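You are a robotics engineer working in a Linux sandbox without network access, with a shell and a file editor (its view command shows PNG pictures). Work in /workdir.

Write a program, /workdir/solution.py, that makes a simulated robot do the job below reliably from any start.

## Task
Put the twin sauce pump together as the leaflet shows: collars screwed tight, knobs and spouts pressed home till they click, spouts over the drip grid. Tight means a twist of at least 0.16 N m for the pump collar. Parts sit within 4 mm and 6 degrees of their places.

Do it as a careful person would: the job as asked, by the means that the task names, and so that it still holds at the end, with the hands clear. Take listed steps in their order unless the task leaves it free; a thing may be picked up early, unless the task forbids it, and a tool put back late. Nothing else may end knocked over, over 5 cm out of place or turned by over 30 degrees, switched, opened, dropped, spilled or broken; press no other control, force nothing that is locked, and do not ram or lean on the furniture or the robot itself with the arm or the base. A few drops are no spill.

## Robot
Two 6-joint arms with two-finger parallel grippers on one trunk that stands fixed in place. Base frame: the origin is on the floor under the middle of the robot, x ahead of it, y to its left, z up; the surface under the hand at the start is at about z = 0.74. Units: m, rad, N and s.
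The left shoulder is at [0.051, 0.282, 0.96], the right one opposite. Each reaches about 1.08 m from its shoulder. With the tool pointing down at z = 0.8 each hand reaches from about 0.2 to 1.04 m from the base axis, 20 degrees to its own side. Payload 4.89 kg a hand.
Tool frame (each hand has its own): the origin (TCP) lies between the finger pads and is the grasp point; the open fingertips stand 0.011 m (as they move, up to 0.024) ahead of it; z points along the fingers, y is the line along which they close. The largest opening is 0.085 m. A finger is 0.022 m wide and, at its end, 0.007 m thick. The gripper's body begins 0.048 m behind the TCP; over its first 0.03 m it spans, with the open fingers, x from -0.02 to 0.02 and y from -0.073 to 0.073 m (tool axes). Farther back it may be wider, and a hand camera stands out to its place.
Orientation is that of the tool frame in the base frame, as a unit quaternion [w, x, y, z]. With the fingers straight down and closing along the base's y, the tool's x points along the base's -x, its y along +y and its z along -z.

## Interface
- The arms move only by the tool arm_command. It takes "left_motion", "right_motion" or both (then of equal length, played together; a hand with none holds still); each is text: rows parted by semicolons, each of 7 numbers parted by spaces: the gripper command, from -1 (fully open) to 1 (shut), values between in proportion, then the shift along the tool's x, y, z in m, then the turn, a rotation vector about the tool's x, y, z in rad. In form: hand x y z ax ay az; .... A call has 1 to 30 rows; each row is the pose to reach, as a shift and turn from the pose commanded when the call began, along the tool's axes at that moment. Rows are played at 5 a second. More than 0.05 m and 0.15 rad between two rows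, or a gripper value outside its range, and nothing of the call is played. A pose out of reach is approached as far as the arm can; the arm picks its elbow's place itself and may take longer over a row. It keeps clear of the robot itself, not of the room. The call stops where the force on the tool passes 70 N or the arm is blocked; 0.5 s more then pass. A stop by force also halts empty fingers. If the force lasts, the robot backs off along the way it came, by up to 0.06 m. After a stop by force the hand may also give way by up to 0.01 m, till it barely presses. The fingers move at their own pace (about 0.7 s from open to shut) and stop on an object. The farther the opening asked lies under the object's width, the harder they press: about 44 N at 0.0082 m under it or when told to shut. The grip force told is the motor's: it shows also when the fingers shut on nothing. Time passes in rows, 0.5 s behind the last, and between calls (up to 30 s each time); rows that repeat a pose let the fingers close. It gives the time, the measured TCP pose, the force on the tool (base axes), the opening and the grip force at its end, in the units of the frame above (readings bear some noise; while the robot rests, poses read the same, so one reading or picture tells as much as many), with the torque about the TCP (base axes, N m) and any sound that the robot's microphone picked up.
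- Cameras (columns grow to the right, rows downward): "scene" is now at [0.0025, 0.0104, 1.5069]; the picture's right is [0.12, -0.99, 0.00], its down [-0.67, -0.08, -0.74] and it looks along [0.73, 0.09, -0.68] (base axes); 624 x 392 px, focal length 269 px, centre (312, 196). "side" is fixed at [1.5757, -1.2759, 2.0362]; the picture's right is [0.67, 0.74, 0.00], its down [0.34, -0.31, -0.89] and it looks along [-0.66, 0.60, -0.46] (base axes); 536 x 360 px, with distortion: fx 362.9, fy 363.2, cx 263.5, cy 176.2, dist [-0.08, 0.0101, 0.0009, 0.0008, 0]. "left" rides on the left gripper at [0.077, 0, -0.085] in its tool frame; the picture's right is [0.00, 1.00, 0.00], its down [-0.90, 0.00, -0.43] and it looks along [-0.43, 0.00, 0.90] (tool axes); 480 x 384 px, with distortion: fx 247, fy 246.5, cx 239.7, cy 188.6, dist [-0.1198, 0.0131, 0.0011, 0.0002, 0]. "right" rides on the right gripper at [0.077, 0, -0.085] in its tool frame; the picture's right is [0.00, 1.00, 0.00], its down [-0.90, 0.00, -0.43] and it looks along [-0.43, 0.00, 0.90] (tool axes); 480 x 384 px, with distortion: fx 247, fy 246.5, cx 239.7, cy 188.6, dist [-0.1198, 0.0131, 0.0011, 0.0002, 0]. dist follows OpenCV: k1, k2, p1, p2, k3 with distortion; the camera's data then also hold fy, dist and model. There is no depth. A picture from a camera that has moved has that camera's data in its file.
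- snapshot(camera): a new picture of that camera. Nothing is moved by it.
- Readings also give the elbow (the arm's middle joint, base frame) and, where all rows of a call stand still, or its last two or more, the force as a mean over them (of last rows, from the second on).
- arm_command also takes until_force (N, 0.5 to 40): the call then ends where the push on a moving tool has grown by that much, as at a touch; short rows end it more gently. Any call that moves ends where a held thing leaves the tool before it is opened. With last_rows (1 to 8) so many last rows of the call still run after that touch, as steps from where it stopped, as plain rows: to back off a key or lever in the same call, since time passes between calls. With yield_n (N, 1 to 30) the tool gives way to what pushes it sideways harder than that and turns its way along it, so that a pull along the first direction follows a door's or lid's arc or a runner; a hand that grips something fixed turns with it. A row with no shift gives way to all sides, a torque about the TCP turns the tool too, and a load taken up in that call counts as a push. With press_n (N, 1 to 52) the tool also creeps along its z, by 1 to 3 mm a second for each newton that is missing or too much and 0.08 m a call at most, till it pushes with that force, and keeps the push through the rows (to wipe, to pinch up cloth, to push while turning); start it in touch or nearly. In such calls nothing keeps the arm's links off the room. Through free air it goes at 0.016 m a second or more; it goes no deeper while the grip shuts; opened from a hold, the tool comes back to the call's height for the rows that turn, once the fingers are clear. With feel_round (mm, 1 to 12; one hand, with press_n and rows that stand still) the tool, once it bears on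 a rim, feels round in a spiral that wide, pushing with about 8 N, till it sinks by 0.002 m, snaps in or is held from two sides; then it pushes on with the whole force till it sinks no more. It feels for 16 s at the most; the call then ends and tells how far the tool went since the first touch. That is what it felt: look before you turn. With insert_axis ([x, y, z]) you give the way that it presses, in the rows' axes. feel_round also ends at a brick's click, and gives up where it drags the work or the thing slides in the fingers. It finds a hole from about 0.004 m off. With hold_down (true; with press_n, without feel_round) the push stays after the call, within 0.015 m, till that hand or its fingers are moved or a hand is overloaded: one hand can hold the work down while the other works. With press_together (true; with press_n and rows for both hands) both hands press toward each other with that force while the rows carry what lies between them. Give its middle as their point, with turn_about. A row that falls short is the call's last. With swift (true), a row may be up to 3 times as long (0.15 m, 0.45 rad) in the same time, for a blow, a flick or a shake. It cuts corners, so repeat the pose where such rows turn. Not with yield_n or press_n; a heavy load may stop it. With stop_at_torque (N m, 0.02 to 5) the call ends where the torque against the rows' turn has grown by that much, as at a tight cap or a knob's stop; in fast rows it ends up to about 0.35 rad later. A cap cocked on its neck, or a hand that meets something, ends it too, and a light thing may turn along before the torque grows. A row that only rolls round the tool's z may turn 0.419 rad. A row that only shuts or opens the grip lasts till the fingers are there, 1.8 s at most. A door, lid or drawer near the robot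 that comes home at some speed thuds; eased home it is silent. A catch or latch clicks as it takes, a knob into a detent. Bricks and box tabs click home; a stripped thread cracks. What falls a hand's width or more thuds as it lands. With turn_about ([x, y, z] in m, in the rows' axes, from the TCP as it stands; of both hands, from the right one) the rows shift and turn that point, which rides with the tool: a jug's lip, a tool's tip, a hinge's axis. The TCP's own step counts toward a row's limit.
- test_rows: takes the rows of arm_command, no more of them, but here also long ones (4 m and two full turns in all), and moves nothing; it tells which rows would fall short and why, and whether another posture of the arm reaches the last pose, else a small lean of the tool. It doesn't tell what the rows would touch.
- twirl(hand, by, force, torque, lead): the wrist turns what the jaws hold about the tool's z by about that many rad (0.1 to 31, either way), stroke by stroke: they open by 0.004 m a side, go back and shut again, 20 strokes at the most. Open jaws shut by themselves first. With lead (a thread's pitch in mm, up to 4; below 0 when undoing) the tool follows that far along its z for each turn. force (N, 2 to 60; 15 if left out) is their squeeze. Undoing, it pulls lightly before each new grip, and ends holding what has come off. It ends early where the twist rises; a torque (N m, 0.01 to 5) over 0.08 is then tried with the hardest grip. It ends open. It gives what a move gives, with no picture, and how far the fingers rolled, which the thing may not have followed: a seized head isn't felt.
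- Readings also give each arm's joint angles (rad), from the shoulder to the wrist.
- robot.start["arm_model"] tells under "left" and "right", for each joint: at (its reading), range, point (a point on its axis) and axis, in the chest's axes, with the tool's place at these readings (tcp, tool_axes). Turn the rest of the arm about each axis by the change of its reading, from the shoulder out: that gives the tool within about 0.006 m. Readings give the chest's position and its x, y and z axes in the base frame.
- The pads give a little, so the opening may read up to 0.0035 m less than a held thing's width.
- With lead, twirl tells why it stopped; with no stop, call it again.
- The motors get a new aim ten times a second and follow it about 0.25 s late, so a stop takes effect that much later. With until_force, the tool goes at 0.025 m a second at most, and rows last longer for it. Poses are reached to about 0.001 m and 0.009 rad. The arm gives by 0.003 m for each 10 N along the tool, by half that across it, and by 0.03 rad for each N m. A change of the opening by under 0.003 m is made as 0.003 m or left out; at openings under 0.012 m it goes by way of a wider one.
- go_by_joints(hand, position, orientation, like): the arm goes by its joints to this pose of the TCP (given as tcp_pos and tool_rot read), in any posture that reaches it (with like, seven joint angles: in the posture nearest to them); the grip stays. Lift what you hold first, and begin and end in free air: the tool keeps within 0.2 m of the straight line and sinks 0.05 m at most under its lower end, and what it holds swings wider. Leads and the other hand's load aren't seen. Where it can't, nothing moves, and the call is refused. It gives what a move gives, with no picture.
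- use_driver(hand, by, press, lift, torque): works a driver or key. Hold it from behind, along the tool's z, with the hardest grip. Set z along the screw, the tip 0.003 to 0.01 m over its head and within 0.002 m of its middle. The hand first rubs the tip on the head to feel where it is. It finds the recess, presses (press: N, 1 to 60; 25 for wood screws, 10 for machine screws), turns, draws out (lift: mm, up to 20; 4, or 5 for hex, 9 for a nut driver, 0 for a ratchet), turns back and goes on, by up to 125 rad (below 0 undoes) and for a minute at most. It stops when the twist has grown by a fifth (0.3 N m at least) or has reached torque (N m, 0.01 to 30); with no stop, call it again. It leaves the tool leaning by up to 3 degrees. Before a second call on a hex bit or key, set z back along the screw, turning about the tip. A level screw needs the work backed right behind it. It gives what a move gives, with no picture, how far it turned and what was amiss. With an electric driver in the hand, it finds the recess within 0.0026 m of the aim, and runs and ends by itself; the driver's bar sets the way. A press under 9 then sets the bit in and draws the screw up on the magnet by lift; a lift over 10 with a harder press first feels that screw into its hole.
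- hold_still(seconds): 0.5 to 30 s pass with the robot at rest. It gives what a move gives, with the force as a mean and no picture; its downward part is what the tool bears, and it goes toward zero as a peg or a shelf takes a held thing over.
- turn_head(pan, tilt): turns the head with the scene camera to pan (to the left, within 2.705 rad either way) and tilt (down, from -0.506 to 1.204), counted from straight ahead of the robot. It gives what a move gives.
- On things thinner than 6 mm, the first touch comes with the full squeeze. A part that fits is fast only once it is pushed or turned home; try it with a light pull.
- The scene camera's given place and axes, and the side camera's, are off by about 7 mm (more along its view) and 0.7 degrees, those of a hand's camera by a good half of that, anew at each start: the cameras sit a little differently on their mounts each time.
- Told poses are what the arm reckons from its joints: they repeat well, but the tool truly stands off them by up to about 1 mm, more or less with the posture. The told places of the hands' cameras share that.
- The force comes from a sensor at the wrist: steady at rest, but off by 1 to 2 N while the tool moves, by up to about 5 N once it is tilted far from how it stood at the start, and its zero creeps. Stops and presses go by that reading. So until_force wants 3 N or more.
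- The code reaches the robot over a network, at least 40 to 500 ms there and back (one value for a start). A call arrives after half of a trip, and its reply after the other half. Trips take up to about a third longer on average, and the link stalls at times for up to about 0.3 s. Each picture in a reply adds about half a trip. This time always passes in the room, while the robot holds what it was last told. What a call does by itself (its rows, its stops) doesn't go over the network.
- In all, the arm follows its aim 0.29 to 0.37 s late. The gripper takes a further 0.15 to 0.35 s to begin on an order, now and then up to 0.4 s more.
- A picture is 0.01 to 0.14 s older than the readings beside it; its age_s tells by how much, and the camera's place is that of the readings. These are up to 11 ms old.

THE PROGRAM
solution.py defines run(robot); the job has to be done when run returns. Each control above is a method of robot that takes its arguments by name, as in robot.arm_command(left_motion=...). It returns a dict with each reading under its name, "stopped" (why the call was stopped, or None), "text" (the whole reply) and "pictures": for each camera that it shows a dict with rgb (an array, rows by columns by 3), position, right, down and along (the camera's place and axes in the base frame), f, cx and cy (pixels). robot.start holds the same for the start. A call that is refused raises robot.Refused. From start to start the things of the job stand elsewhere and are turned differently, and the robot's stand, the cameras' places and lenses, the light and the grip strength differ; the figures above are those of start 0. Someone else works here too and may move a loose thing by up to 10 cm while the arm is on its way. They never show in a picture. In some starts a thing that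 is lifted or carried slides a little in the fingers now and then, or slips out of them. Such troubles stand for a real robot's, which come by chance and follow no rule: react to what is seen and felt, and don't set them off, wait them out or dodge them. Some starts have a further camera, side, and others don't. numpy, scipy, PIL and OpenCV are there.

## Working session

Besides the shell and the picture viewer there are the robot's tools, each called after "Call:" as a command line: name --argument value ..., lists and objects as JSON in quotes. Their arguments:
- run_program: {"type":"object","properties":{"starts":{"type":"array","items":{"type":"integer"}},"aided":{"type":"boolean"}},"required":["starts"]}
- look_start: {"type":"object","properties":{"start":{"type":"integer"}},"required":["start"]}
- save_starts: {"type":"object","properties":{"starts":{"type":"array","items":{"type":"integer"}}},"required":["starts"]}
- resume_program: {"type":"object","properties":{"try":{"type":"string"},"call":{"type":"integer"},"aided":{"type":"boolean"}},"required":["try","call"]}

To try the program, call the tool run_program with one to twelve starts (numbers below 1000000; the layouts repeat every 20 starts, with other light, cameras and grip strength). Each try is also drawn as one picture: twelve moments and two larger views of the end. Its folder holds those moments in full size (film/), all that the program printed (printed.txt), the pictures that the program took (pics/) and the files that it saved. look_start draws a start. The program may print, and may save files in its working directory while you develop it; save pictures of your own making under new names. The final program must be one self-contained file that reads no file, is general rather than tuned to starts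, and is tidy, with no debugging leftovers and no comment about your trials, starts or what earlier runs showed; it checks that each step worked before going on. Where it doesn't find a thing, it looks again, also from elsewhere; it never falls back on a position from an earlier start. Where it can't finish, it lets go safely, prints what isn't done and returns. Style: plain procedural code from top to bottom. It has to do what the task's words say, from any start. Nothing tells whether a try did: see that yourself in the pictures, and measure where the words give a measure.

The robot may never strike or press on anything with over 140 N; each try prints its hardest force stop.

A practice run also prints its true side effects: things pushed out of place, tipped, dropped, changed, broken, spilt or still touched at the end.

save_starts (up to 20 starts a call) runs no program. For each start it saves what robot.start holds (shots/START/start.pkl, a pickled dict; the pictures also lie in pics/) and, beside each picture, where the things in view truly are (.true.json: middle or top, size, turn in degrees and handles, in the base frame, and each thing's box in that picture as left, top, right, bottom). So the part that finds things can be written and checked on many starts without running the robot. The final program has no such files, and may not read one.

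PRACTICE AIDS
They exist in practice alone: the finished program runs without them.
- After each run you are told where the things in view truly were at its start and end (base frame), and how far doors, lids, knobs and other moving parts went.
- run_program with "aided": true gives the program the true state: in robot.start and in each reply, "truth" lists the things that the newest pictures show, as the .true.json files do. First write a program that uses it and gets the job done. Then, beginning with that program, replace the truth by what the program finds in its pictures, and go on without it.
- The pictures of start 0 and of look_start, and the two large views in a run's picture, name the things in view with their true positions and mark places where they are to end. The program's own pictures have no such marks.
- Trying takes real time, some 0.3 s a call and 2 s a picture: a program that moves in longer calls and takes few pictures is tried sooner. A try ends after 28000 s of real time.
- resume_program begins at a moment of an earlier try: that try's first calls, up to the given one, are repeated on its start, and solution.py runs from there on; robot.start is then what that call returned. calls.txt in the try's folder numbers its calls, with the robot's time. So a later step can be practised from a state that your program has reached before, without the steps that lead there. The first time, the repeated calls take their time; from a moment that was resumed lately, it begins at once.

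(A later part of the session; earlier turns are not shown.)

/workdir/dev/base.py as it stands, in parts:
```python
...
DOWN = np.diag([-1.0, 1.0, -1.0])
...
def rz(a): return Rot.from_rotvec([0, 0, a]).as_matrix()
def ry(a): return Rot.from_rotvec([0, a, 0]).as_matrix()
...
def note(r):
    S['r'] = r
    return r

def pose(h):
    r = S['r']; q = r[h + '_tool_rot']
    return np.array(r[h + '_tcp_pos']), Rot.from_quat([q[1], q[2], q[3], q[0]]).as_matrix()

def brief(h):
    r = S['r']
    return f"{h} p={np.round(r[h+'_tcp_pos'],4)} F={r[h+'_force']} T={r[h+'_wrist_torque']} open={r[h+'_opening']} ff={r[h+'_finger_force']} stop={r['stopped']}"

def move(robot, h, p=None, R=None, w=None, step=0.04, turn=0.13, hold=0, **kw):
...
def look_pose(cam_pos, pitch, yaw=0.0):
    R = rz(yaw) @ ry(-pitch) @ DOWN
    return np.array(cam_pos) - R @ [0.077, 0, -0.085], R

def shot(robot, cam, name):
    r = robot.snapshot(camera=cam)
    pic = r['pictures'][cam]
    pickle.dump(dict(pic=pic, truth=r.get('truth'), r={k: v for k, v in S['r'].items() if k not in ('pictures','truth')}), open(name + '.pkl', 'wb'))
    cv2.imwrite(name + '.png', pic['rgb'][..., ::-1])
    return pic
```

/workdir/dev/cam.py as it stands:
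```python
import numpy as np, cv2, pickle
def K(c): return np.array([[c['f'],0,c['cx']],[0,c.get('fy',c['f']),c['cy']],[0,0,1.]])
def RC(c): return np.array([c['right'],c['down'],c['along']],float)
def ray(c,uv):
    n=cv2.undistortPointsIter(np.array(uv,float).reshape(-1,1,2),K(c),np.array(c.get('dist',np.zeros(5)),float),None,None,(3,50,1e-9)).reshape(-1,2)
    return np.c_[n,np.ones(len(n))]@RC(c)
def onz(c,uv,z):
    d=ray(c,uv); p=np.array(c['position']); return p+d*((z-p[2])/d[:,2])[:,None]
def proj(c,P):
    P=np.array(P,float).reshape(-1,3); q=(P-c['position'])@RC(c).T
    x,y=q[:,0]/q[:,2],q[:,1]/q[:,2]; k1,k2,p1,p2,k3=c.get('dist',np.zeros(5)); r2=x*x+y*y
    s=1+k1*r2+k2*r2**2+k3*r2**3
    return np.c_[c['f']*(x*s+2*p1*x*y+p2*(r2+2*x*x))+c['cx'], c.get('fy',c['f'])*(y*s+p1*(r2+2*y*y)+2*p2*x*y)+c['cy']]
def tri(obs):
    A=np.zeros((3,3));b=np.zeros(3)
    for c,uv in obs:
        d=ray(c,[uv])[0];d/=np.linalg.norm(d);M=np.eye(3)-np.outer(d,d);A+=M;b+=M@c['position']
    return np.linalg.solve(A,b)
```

View /workdir/pics/a.png

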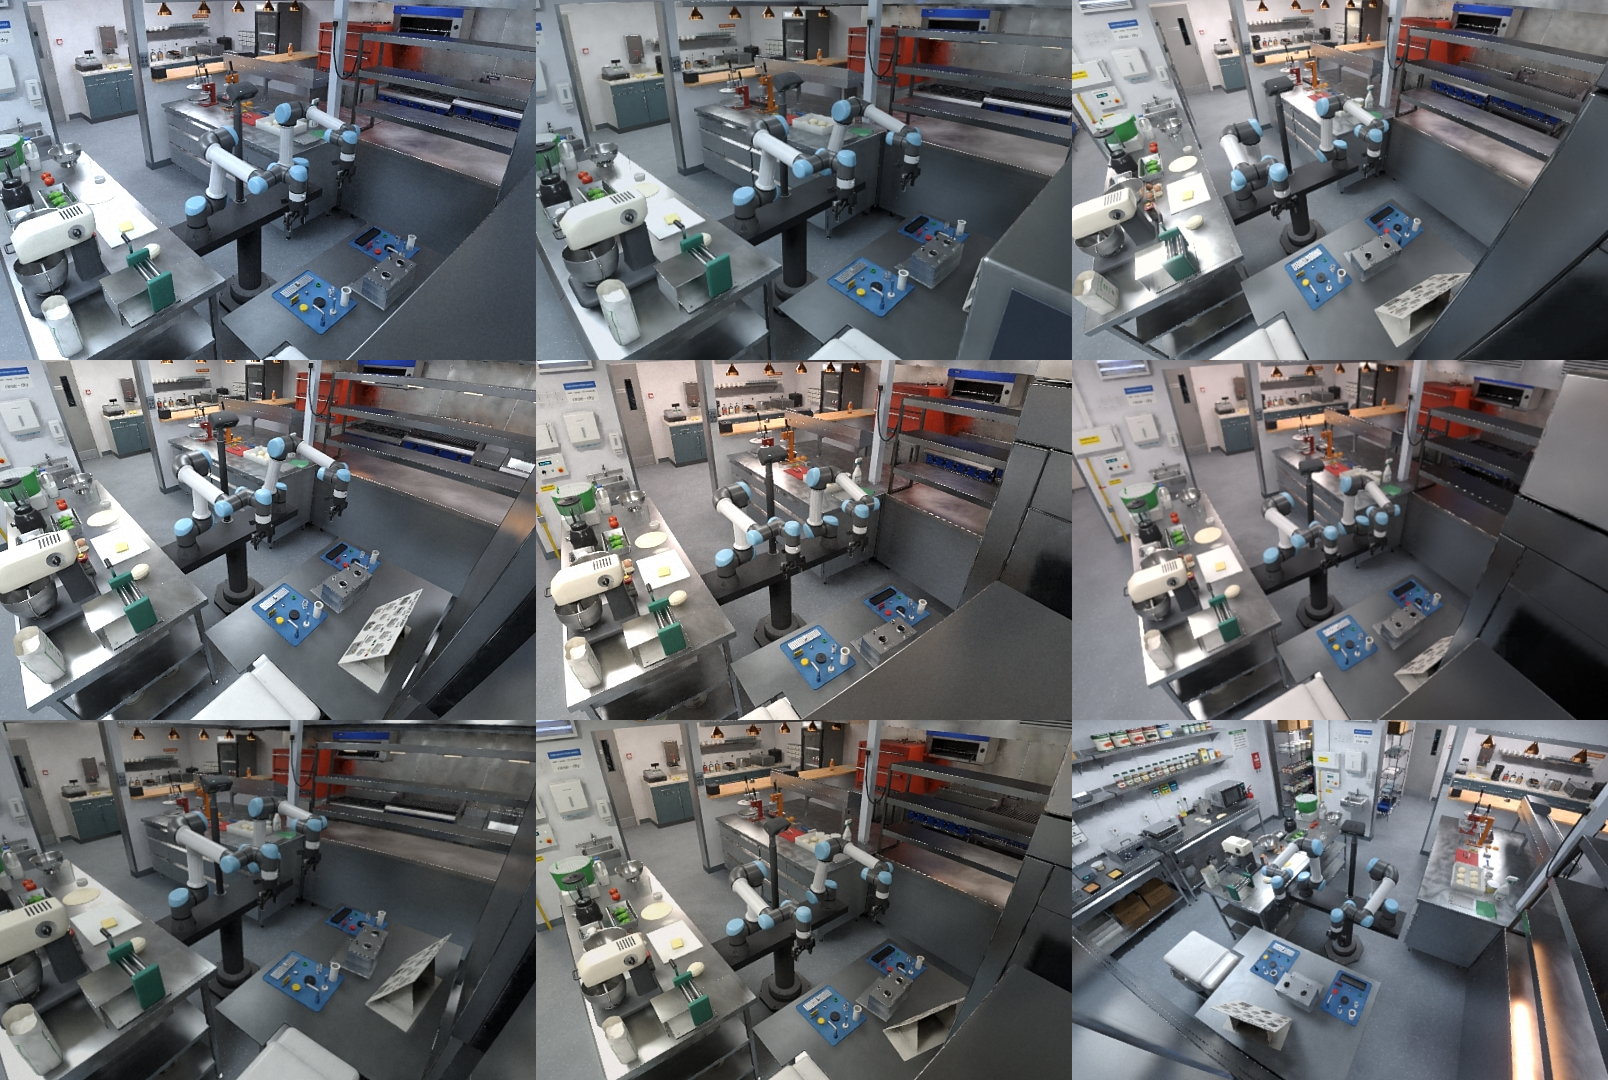

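```bash
cd /workdir; cat > dev/e1.py <<'E'

def run(robot):
    note(robot.start)
    h = 'left'
    for i, (c, pitch) in enumerate([((0.85, 0.16, 1.12), 0.5), ((1.02, 0.16, 1.06), 0.6), ((1.07, 0.16, 1.02), 0.65), ((1.07, 0.06, 1.02), 0.65), ((1.05, -0.04, 1.02), 0.65), ((1.07, 0.06, 1.04), 0.35)]):
        p, R = look_pose(c, pitch)
        move(robot, h, p, R, hold=1)
        print(p, brief(h))
        shot(robot, h, f'leaf{i}')
    move(robot, h, (0.7, 0.3, 1.08), DOWN)
E
cat dev/base.py dev/e1.py > solution.py
```

```text
(no output)
```

Call:
run_program --starts '[0]' --aided true

```text
start 0: the program ran to its end; ended at 11 s after 13 calls; force stops 0; side effects: none; picture: runs/003_start0/film.png
truly, at the start (base frame, m): sauce pump station middle [0.957, 0.061, 0.815], turned -90.0 degrees; pump cylinder middle [0.91, 0.44, 0.788], turned -90.0 degrees; valve ball middle [0.75, 0.355, 0.753], turned -90.0 degrees; pump spring middle [0.83, 0.44, 0.766], turned -90.0 degrees; pump plunger middle [0.91, 0.355, 0.791], turned -90.0 degrees; portion ring middle [0.75, 0.44, 0.751], turned -90.0 degrees; ketchup sign middle [0.75, 0.27, 0.765], turned -90.0 degrees; pump cylinder middle [0.91, -0.17, 0.788], turned -90.0 degrees; valve ball middle [0.75, -0.255, 0.753], turned -90.0 degrees; pump spring middle [0.83, -0.17, 0.766], turned -90.0 degrees; pump plunger middle [0.91, -0.255, 0.791], turned -90.0 degrees; portion ring middle [0.75, -0.17, 0.751], turned -90.0 degrees; mustard sign middle [0.75, -0.34, 0.765], turned -90.0 degrees; drip pan middle [0.685, 0.355, 0.754], turned -90.0 degrees; drip grid middle [0.685, -0.255, 0.76], turned -90.0 degrees; pump collar middle [0.83, 0.355, 0.752], turned -90.0 degrees
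truly, at the end (base frame, m): sauce pump station middle [0.957, 0.061, 0.815], turned -90.0 degrees; pump cylinder middle [0.91, 0.44, 0.788], turned -90.0 degrees; valve ball middle [0.75, 0.355, 0.753], turned -90.0 degrees; pump spring middle [0.83, 0.44, 0.766], turned -90.0 degrees; pump plunger middle [0.91, 0.355, 0.791], turned -90.0 degrees; portion ring middle [0.75, 0.44, 0.751], turned -90.0 degrees; ketchup sign middle [0.75, 0.27, 0.765], turned -90.0 degrees; pump cylinder middle [0.91, -0.17, 0.788], turned -90.0 degrees; valve ball middle [0.75, -0.255, 0.753], turned -90.0 degrees; pump spring middle [0.83, -0.17, 0.766], turned -90.0 degrees; pump plunger middle [0.91, -0.255, 0.791], turned -90.0 degrees; portion ring middle [0.75, -0.17, 0.751], turned -90.0 degrees; mustard sign middle [0.75, -0.34, 0.765], turned -90.0 degrees; drip pan middle [0.685, 0.355, 0.754], turned -90.0 degrees; drip grid middle [0.685, -0.255, 0.76], turned -90.0 degrees; pump collar middle [0.83, 0.355, 0.752], turned -90.0 degrees
[0.95832503 0.16       1.08232125] left p=[0.958  0.1605 1.0821] F=[-0.3, 0.6, -0.3] T=[-0.06, 0.0, -0.06] open=0.0852 ff=0.2 stop=None
[1.13154545 0.16       1.03332394] left p=[1.0146 0.1607 1.0652] F=[-0.4, 0.8, -0.3] T=[-0.09, -0.01, -0.09] open=0.0852 ff=0.0 stop=None
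[1.1827393  0.16       0.99893223] left p=[1.0167 0.1611 1.0643] F=[-0.1, 0.5, 0.0] T=[-0.05, 0.04, -0.06] open=0.0852 ff=0.0 stop=None
[1.1827393  0.06       0.99893223] left p=[1.0176 0.1601 1.0629] F=[-0.7, 0.1, -0.1] T=[0.01, -0.03, -0.03] open=0.0852 ff=0.0 stop=None
[ 1.1627393  -0.04        0.99893223] left p=[1.0184 0.1576 1.0617] F=[-0.4, 0.3, 0.2] T=[-0.04, 0.02, -0.05] open=0.0852 ff=0.0 stop=None
[1.17147801 0.06       0.98655645] left p=[1.018  0.1569 1.0605] F=[-0.9, 0.3, -0.3] T=[-0.02, -0.08, -0.05] open=0.0852 ff=0.1 stop=None
```

```bash
cd /workdir; ls runs/003_start0 runs/003_start0/*/; cat runs/003_start0/calls.txt; python3 -c "
import sys; sys.path.insert(0,'dev')
from cam import *
d=pickle.load(open('shots/0/start.pkl','rb'))['pictures']
print(onz(d['scene'],[(317.5,141.5),(347.5,143)],0.89))
from PIL import Image
Image.open('runs/003_start0/leaf1.png').rotate(180).resize((1440,1152),Image.LANCZOS).save('pics/a.png')
"
```

```text
runs/003_start0:
calls.txt
film
film.png
leaf0.pkl
leaf0.png
leaf1.pkl
leaf1.png
leaf2.pkl
leaf2.png
leaf3.pkl
leaf3.png
leaf4.pkl
leaf4.png
leaf5.pkl
leaf5.png
pics
printed.txt
solution.py

runs/003_start0/film/:
00_0s.png
01_0s.png
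02_6s.png
03_6s.png
04_6s.png
05_6s.png
06_11s.png
07_11s.png
08_11s.png
09_11s.png
10_11s.png
11_11s.png

runs/003_start0/pics/:
000_left.json
000_left.png
000_right.json
000_right.png
000_scene.json
000_scene.png
000_side.json
000_side.png
002_left.json
002_left.png
004_left.json
004_left.png
007_left.json
007_left.png
009_left.json
009_left.png
011_left.json
011_left.png
013_left.json
013_left.png
1 3.1 s arm_command
2 3.3 s snapshot
3 4.6 s arm_command
4 4.6 s snapshot
5 5.5 s arm_command
6 5.5 s snapshot
7 6.4 s arm_command
8 6.5 s snapshot
9 7.5 s arm_command
10 7.5 s snapshot
11 8.6 s arm_command
12 8.6 s snapshot
13 11.2 s arm_command
[[ 1.01653024  0.10635594  0.89      ]
 [ 1.01955558 -0.02322555  0.89      ]]
```

View /workdir/pics/a.png

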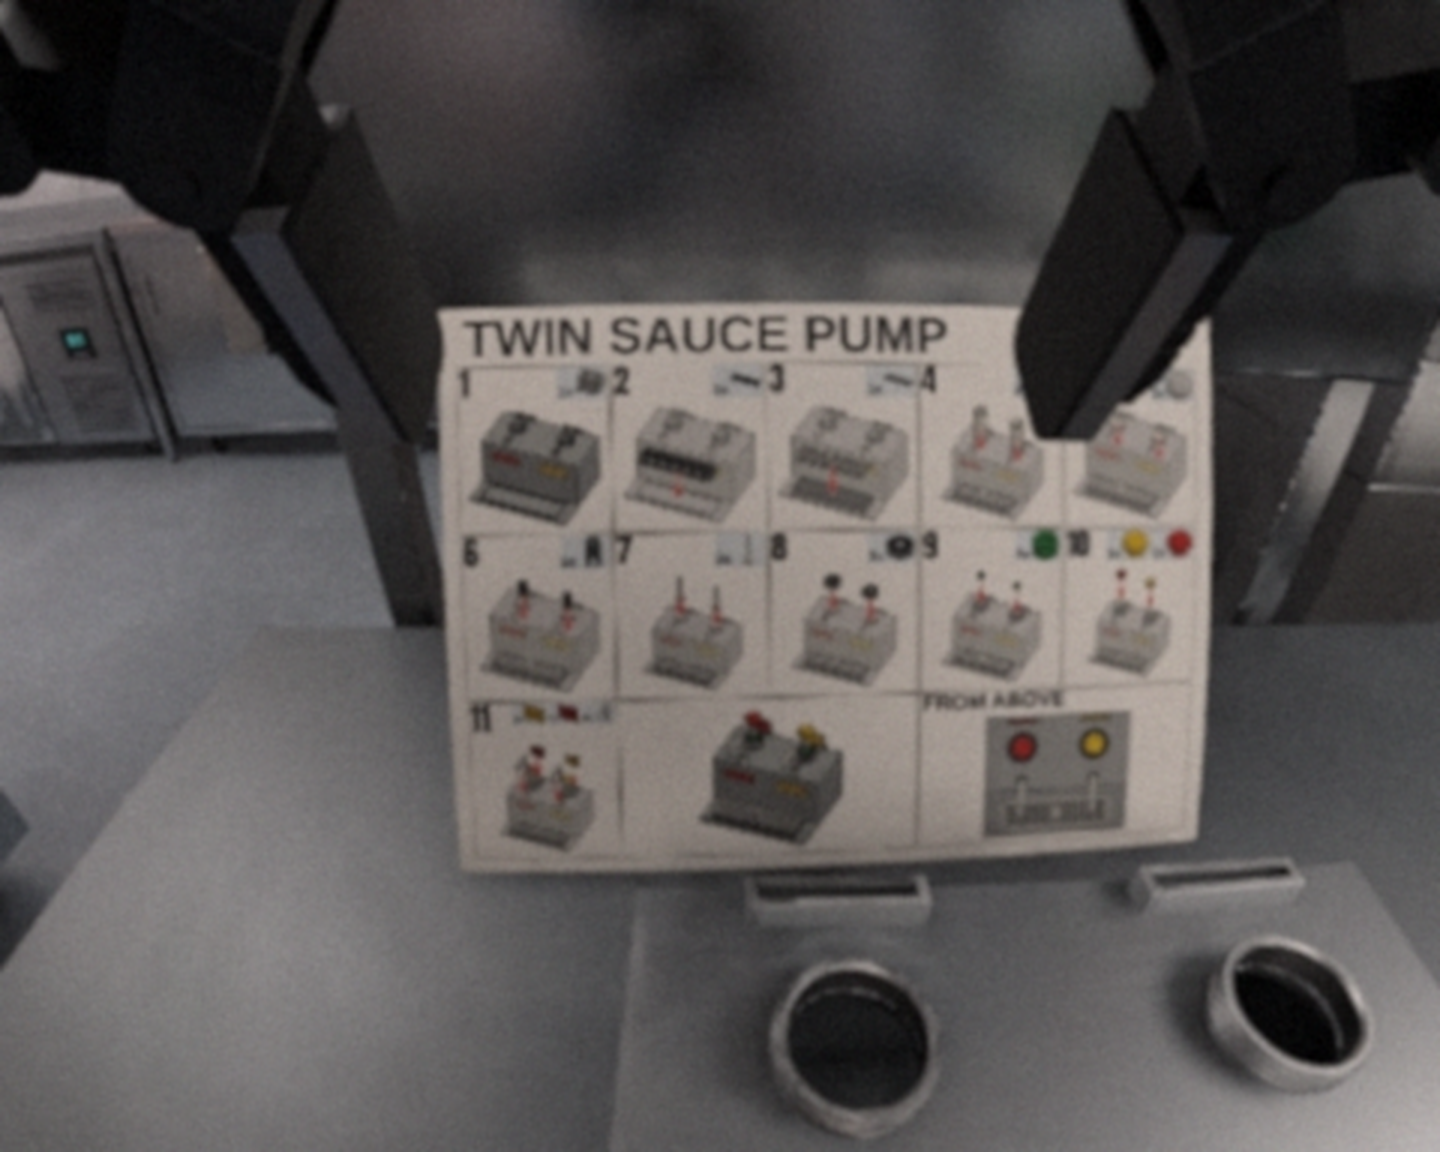

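View /workdir/runs/003_start0/film.png

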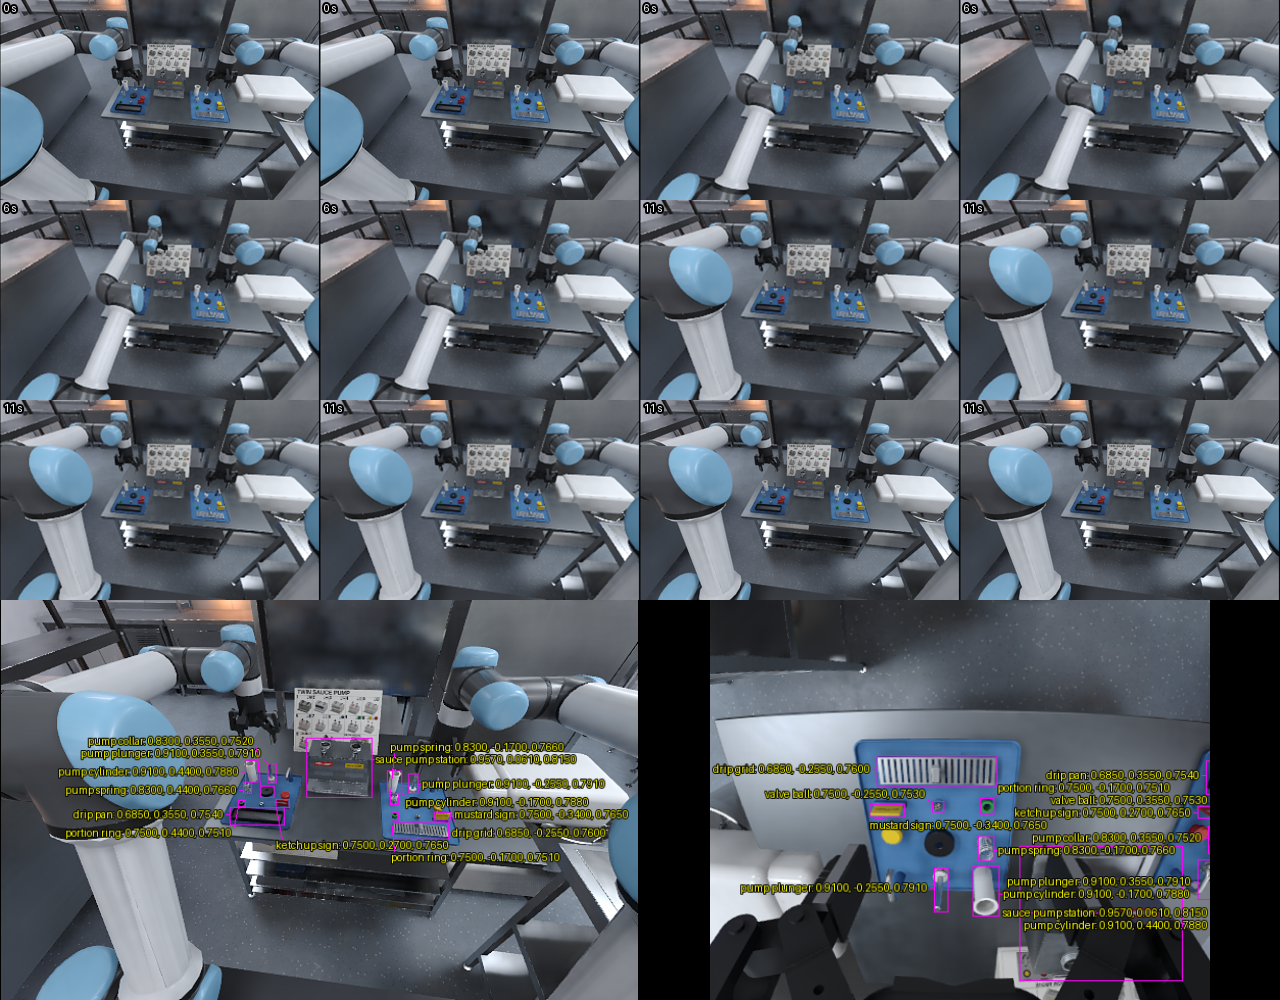

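```bash
cd /workdir; cat > dev/kin.py <<'E'
import numpy as np, pickle
from scipy.spatial.transform import Rotation as Rot
from scipy.optimize import least_squares
M=pickle.load(open('/workdir/shots/0/start.pkl','rb'))['arm_model']
CH=np.array([0,0,0.96])
def fk(h,q,pts=False):
    m=M[h]; R=np.eye(3); t=np.zeros(3); out=[]
    for i in range(7):
        a=np.array(m['axis'][i]); p=np.array(m['point'][i])
        out.append(R@p+t+CH)
        if not a.any(): continue
        Ri=Rot.from_rotvec(a/np.linalg.norm(a)*(q[i]-m['at'][i])).as_matrix()
        t=t+R@(p-Ri@p); R=R@Ri
    res=R@np.array(m['tcp'])+t+CH, R@np.array(m['tool_axes']).T
    return (res+(out,)) if pts else res
def ik(h,p,R,q0=None):
    m=M[h]; idx=[0,1,3,4,5,6]; q=np.array(m['at'] if q0 is None else q0,float)
    lo=np.array(m['range'])[idx,0]; hi=np.array(m['range'])[idx,1]
    def f(x):
        q[idx]=x; P,Q=fk(h,q); return np.r_[P-p,0.3*Rot.from_matrix(R.T@Q).as_rotvec()]
    s=least_squares(f,np.clip(q[idx],lo+1e-6,hi-1e-6),bounds=(lo,hi)); f(s.x)
    return q.copy(), np.linalg.norm(s.fun)
if __name__=='__main__':
    D=np.diag([-1.,1,-1])
    for h,ys in(('left',(0.44,0.355,0.27,0.125,0.06,0,-0.06)),('right',(-0.34,-0.255,-0.17,-0.06,0,0.06,0.125))):
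        for z in (0.76,0.82,0.88,0.93,0.98,1.03,1.08):
            row=[]
            for y in ys:
                b=np.array([0.06,0.42 if h=='left' else -0.42]); dz=z+0.242-0.96
                r=np.hypot(np.sqrt(0.815**2-dz**2)+0.1,0.127)
                row.append(b[0]+np.sqrt(r*r-(y-b[1])**2))
            print(h,z,dict(zip(ys,np.round(row,3).tolist())))
    print(ik('left',np.array([0.97,0.44,0.82]),D))
E
python3 dev/kin.py; python3 -c "
import cv2,numpy as np
for s in range(20):
    o=[]
    for c in ('left','right'):
        im=cv2.imread(f'shots/{s}/pics/000_{c}.png').astype(np.float32); g=im.mean(2)
        l=cv2.Laplacian(g,-1); o.append((round(float(np.percentile(abs(l),99.5)),1),round(float(np.median(abs(l))),1),im.mean((0,1)).round().tolist()))
    print(s,o)
"
```

```text
left 0.76 {0.44: 0.982, 0.355: 0.98, 0.27: 0.97, 0.125: 0.934, 0.06: 0.91, 0: 0.882, -0.06: 0.848}
left 0.82 {0.44: 0.977, 0.355: 0.975, 0.27: 0.965, 0.125: 0.929, 0.06: 0.904, 0: 0.876, -0.06: 0.842}
left 0.88 {0.44: 0.967, 0.355: 0.965, 0.27: 0.955, 0.125: 0.918, 0.06: 0.893, 0: 0.865, -0.06: 0.83}
left 0.93 {0.44: 0.956, 0.355: 0.954, 0.27: 0.943, 0.125: 0.906, 0.06: 0.88, 0: 0.851, -0.06: 0.817}
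left 0.98 {0.44: 0.941, 0.355: 0.939, 0.27: 0.928, 0.125: 0.89, 0.06: 0.864, 0: 0.834, -0.06: 0.799}
left 1.03 {0.44: 0.922, 0.355: 0.92, 0.27: 0.909, 0.125: 0.87, 0.06: 0.844, 0: 0.813, -0.06: 0.776}
left 1.08 {0.44: 0.9, 0.355: 0.897, 0.27: 0.886, 0.125: 0.846, 0.06: 0.819, 0: 0.787, -0.06: 0.749}
right 0.76 {-0.34: 0.979, -0.255: 0.968, -0.17: 0.948, -0.06: 0.91, 0: 0.882, 0.06: 0.848, 0.125: 0.805}
right 0.82 {-0.34: 0.974, -0.255: 0.962, -0.17: 0.943, -0.06: 0.904, 0: 0.876, 0.06: 0.842, 0.125: 0.798}
right 0.88 {-0.34: 0.964, -0.255: 0.953, -0.17: 0.933, -0.06: 0.893, 0: 0.865, 0.06: 0.83, 0.125: 0.786}
right 0.93 {-0.34: 0.952, -0.255: 0.941, -0.17: 0.92, -0.06: 0.88, 0: 0.851, 0.06: 0.817, 0.125: 0.771}
right 0.98 {-0.34: 0.937, -0.255: 0.925, -0.17: 0.905, -0.06: 0.864, 0: 0.834, 0.06: 0.799, 0.125: 0.752}
right 1.03 {-0.34: 0.919, -0.255: 0.906, -0.17: 0.885, -0.06: 0.844, 0: 0.813, 0.06: 0.776, 0.125: 0.728}
right 1.08 {-0.34: 0.896, -0.255: 0.883, -0.17: 0.862, -0.06: 0.819, 0: 0.787, 0.06: 0.749, 0.125: 0.699}
(array([-0.16971773,  1.29167874,  0.        ,  0.31777511,  1.60927941,
        1.57078416, -0.16978782]), np.float64(4.155448560422305e-12))
0 [(32.7, 3.7, [77.0, 72.0, 72.0]), (101.0, 2.3, [104.0, 93.0, 85.0])]
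1 [(73.3, 2.0, [82.0, 75.0, 68.0]), (112.0, 4.0, [118.0, 107.0, 93.0])]
2 [(65.0, 2.3, [107.0, 97.0, 88.0]), (73.0, 4.7, [121.0, 113.0, 103.0])]
3 [(25.3, 4.3, [96.0, 91.0, 83.0]), (61.7, 5.3, [86.0, 79.0, 72.0])]
4 [(49.3, 2.3, [96.0, 90.0, 83.0]), (57.7, 3.3, [100.0, 95.0, 86.0])]
5 [(43.0, 3.3, [86.0, 82.0, 76.0]), (82.7, 2.7, [95.0, 94.0, 93.0])]
6 [(69.0, 2.3, [97.0, 88.0, 81.0]), (57.3, 4.0, [90.0, 81.0, 74.0])]
7 [(104.3, 5.0, [93.0, 88.0, 82.0]), (56.7, 3.0, [107.0, 94.0, 78.0])]
8 [(93.7, 3.0, [95.0, 92.0, 87.0]), (117.7, 2.3, [79.0, 77.0, 71.0])]
9 [(85.1, 2.7, [110.0, 97.0, 85.0]), (87.0, 2.3, [103.0, 93.0, 85.0])]
10 [(49.3, 2.0, [93.0, 84.0, 77.0]), (66.7, 3.0, [105.0, 92.0, 80.0])]
11 [(69.3, 2.3, [99.0, 94.0, 82.0]), (94.7, 4.7, [99.0, 98.0, 95.0])]
12 [(120.7, 2.3, [85.0, 79.0, 72.0]), (43.0, 2.0, [92.0, 85.0, 78.0])]
13 [(72.1, 2.7, [108.0, 101.0, 91.0]), (85.3, 2.7, [108.0, 103.0, 95.0])]
14 [(63.3, 2.0, [87.0, 83.0, 80.0]), (65.7, 2.3, [80.0, 75.0, 66.0])]
15 [(52.3, 5.3, [84.0, 78.0, 70.0]), (74.0, 4.7, [101.0, 93.0, 82.0])]
16 [(29.0, 4.3, [85.0, 74.0, 66.0]), (107.0, 2.3, [98.0, 90.0, 85.0])]
17 [(54.7, 4.7, [101.0, 89.0, 82.0]), (53.3, 2.3, [119.0, 105.0, 95.0])]
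18 [(115.7, 3.3, [115.0, 100.0, 87.0]), (123.1, 2.3, [119.0, 103.0, 85.0])]
19 [(65.0, 2.3, [111.0, 98.0, 87.0]), (64.3, 2.3, [105.0, 97.0, 88.0])]
```

```bash
cd /workdir; cat > dev/e2.py <<'E'

def aim(t, dist, pitch, yaw=0.0):
    R = rz(yaw) @ ry(-pitch) @ DOWN
    c = np.array(t) - dist * (R @ [-0.43, 0, 0.903])
    return look_pose(c, pitch, yaw)

def run(robot):
    note(robot.start)
    h = 'left'
    V = [('leaf', (1.25, 0.06, 0.87), 0.33, 0.75, 0),
         ('top_l', (0.92, 0.11, 0.88), 0.17, 0.0, 0),
         ('top_r', (0.92, -0.01, 0.88), 0.17, 0.25, 0),
         ('top_m', (0.86, 0.05, 0.86), 0.24, -0.2, 0),
         ('front', (0.86, 0.05, 0.83), 0.24, 0.6, 0),
         ('stub', (0.87, 0.115, 0.88), 0.14, 0.6, 0),
         ('ledge', (0.80, 0.08, 0.76), 0.24, -0.1, 0),
         ('ledge2', (0.80, 0.1, 0.76), 0.16, 0.3, 0),
         ('sideL', (0.87, 0.15, 0.85), 0.2, 0.5, -1.4),
         ('sideL2', (0.80, 0.15, 0.77), 0.2, 0.2, -1.1),
         ('tray', (0.80, 0.355, 0.75), 0.30, -0.3, 0),
         ('spout', (0.91, 0.27, 0.78), 0.17, 0.3, 0),
         ('spout_top', (0.90, 0.27, 0.78), 0.18, -0.2, 0),
         ('spout_side', (0.90, 0.27, 0.78), 0.22, 0.45, -1.5),
         ('plunger', (0.91, 0.38, 0.79), 0.19, 0.55, 0),
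         ('cyl_top', (0.90, 0.44, 0.82), 0.15, -0.2, 0),
         ('collar', (0.83, 0.36, 0.75), 0.16, 0.0, 0),
         ('spring', (0.83, 0.43, 0.765), 0.14, 0.45, 0),
         ('knob', (0.80, 0.28, 0.76), 0.15, 0.35, 0.0),
         ('knob2', (0.80, 0.28, 0.76), 0.16, 0.5, 1.4),
         ('ring', (0.75, 0.41, 0.75), 0.14, 0.0, 0),
         ('pan', (0.685, 0.355, 0.75), 0.17, 0.1, 0),
         ]
    for name, t, dist, pitch, yaw in V:
        p, R = aim(t, dist, pitch, yaw)
        p0, R0 = pose(h)
        move(robot, h, (min(p0[0], 0.85), p0[1], max(p0[2], 0.96)))
        move(robot, h, (min(p[0], 0.85), p[1], max(p[2], 0.96)), R)
        move(robot, h, p, R, hold=1)
        print(name, np.round(p, 3), brief(h))
        shot(robot, h, name)
    move(robot, h, (0.6, 0.35, 1.05), DOWN)
    h = 'right'
    for name, t, dist, pitch, yaw in [('grid', (0.686, -0.264, 0.76), 0.17, 0.1, 0), ('grid2', (0.686, -0.264, 0.76), 0.16, 0.4, 1.0)]:
        p, R = aim(t, dist, pitch, yaw)
        move(robot, h, p, R, hold=1)
        shot(robot, h, name)
    move(robot, h, (0.6, -0.35, 1.05), DOWN)
E
cat dev/base.py dev/e2.py > solution.py
cat > dev/sheet.py <<'E'
import sys
from PIL import Image, ImageDraw
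d=sys.argv[1]; names=sys.argv[2:]; n=len(names); cols=1 if n==1 else 2 if n<=4 else 3
sc={1:3,2:1.7,3:1.15}[cols]; w,h=int(480*sc),int(384*sc)
W=Image.new('RGB',(w*cols,h*((n+cols-1)//cols)))
for i,a in enumerate(names):
    im=Image.open(f'{d}/{a}.png').rotate(180).resize((w,h),Image.LANCZOS); ImageDraw.Draw(im).text((5,5),a,fill=(255,255,0)); W.paste(im,(i%cols*w,i//cols*h))
W.save('pics/a.png')
E
```

```text
(no output)
```

Call:
run_program --starts '[12]' --aided true

```text
start 12: the program ran to its end; ended at 119 s after 94 calls; force stops 0; side effects: none; picture: runs/004_start12/film.png
truly, at the start (base frame, m): sauce pump station middle [0.877, 0.049, 0.815], turned -93.0 degrees; pump cylinder middle [0.91, 0.44, 0.788], turned -90.0 degrees; valve ball middle [0.75, 0.355, 0.753], turned -90.0 degrees; pump spring middle [0.83, 0.44, 0.766], turned -90.0 degrees; pump plunger middle [0.91, 0.355, 0.791], turned -90.0 degrees; portion ring middle [0.75, 0.44, 0.751], turned -90.0 degrees; ketchup sign middle [0.75, 0.27, 0.765], turned -90.0 degrees; pump cylinder middle [0.906, -0.167, 0.788], turned -87.0 degrees; valve ball middle [0.751, -0.261, 0.753], turned -87.0 degrees; pump spring middle [0.826, -0.172, 0.766], turned -87.0 degrees; pump plunger middle [0.911, -0.252, 0.791], turned -87.0 degrees; portion ring middle [0.746, -0.176, 0.751], turned -87.0 degrees; mustard sign middle [0.755, -0.346, 0.765], turned -87.0 degrees; drip pan middle [0.685, 0.355, 0.754], turned -90.0 degrees; drip grid middle [0.686, -0.264, 0.76], turned -87.0 degrees; pump collar middle [0.83, 0.355, 0.752], turned -90.0 degrees
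truly, at the end (base frame, m): sauce pump station middle [0.877, 0.049, 0.815], turned -93.0 degrees; pump cylinder middle [0.91, 0.44, 0.788], turned -90.0 degrees; valve ball middle [0.75, 0.355, 0.753], turned -90.0 degrees; pump spring middle [0.83, 0.44, 0.766], turned -90.0 degrees; pump plunger middle [0.91, 0.355, 0.791], turned -90.0 degrees; portion ring middle [0.75, 0.44, 0.751], turned -90.0 degrees; ketchup sign middle [0.75, 0.27, 0.765], turned -90.0 degrees; pump cylinder middle [0.906, -0.167, 0.788], turned -87.0 degrees; valve ball middle [0.751, -0.261, 0.753], turned -87.0 degrees; pump spring middle [0.826, -0.172, 0.766], turned -87.0 degrees; pump plunger middle [0.911, -0.252, 0.791], turned -87.0 degrees; portion ring middle [0.746, -0.176, 0.751], turned -87.0 degrees; mustard sign middle [0.755, -0.346, 0.765], turned -87.0 degrees; drip pan middle [0.685, 0.355, 0.754], turned -90.0 degrees; drip grid middle [0.686, -0.264, 0.76], turned -87.0 degrees; pump collar middle [0.83, 0.355, 0.752], turned -90.0 degrees
0.9064 -0.01    0.9463] F=[0.0, -0.4, -1.1] T=[0.06, 0.0, 0.02] open=0.0851 ff=0.1 stop=None
top_m [0.86  0.05  0.994] left p=[0.8491 0.0258 0.9793] F=[0.0, 0.1, -0.7] T=[0.0, 0.0, 0.01] open=0.0851 ff=0.0 stop=None
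front [0.764 0.05  0.924] left p=[0.764  0.0497 0.9249] F=[-0.6, -0.8, -1.3] T=[0.08, -0.14, 0.03] open=0.0851 ff=0.1 stop=None
stub [0.86  0.115 0.924] left p=[0.8603 0.1146 0.9229] F=[-0.1, -1.0, -1.0] T=[0.09, -0.06, 0.06] open=0.0851 ff=0.1 stop=None
ledge [0.787 0.08  0.894] left p=[0.7874 0.0803 0.8932] F=[0.3, -0.5, 0.0] T=[0.1, 0.05, 0.01] open=0.0851 ff=0.1 stop=None
ledge2 [0.79  0.1   0.819] left p=[0.7903 0.0997 0.819 ] F=[0.1, -0.3, -0.1] T=[0.04, 0.02, 0.01] open=0.0851 ff=0.0 stop=None
sideL [0.861 0.203 0.93 ] left p=[0.8617 0.2024 0.9291] F=[-0.1, 0.2, 1.0] T=[0.04, 0.0, -0.07] open=0.0851 ff=0.0 stop=None
sideL2 [0.787 0.175 0.862] left p=[0.7876 0.1742 0.8614] F=[0.1, -0.6, 0.4] T=[0.09, 0.04, -0.01] open=0.0851 ff=0.1 stop=None
tray [0.805 0.355 0.943] left p=[0.8047 0.3555 0.9437] F=[0.6, -0.3, -0.4] T=[0.05, 0.09, 0.02] open=0.0851 ff=0.1 stop=None
spout [0.893 0.27  0.847] left p=[0.8936 0.2706 0.8468] F=[-0.5, -0.7, -0.8] T=[0.1, -0.08, 0.03] open=0.0851 ff=0.1 stop=None
spout_top [0.915 0.27  0.856] left p=[0.9093 0.2704 0.8624] F=[0.1, -0.3, -0.1] T=[0.06, 0.01, 0.01] open=0.0851 ff=0.1 stop=None
spout_side [0.895 0.335 0.875] left p=[0.8945 0.3354 0.8748] F=[-0.1, 0.8, 1.6] T=[-0.03, 0.0, -0.03] open=0.0851 ff=0.0 stop=None
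plunger [0.861 0.38  0.861] left p=[0.8606 0.38   0.8608] F=[-1.3, -0.5, -1.1] T=[0.04, -0.2, 0.04] open=0.0851 ff=0.0 stop=None
cyl_top [0.922 0.44  0.867] left p=[0.9203 0.4399 0.866 ] F=[0.0, -0.2, 0.3] T=[0.04, 0.0, 0.02] open=0.0851 ff=0.1 stop=None
collar [0.838 0.36  0.809] left p=[0.8381 0.3596 0.8098] F=[-0.7, -0.5, -0.3] T=[0.08, -0.12, 0.01] open=0.0851 ff=0.1 stop=None
spring [0.827 0.43  0.81 ] left p=[0.8272 0.4295 0.8095] F=[-0.4, 0.4, -0.9] T=[-0.06, -0.06, -0.04] open=0.0851 ff=0.0 stop=None
knob [0.794 0.28  0.812] left p=[0.7942 0.2794 0.8109] F=[0.2, -0.1, -0.9] T=[0.0, 0.0, -0.01] open=0.0851 ff=0.0 stop=None
knob2 [0.796 0.259 0.816] left p=[0.7971 0.2595 0.8167] F=[0.1, -0.5, -2.0] T=[0.21, 0.0, 0.1] open=0.0851 ff=0.1 stop=None
ring [0.767 0.41  0.791] left p=[0.7665 0.4094 0.7914] F=[-0.6, 0.3, -0.7] T=[-0.04, -0.1, 0.03] open=0.0851 ff=0.1 stop=None
pan [0.682 0.355 0.819] left p=[0.6812 0.3549 0.8189] F=[-0.5, 0.0, -0.7] T=[0.02, -0.08, 0.02] open=0.0851 ff=0.1 stop=None
```

```bash
cd /workdir; python3 dev/sheet.py runs/004_start12 leaf; cp pics/a.png pics/b.png; python3 dev/sheet.py runs/004_start12 top_l front stub sideL; cp pics/a.png pics/c.png;  python3 dev/sheet.py runs/004_start12 top_m ledge ledge2 sideL2
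```

```text
(no output)
```

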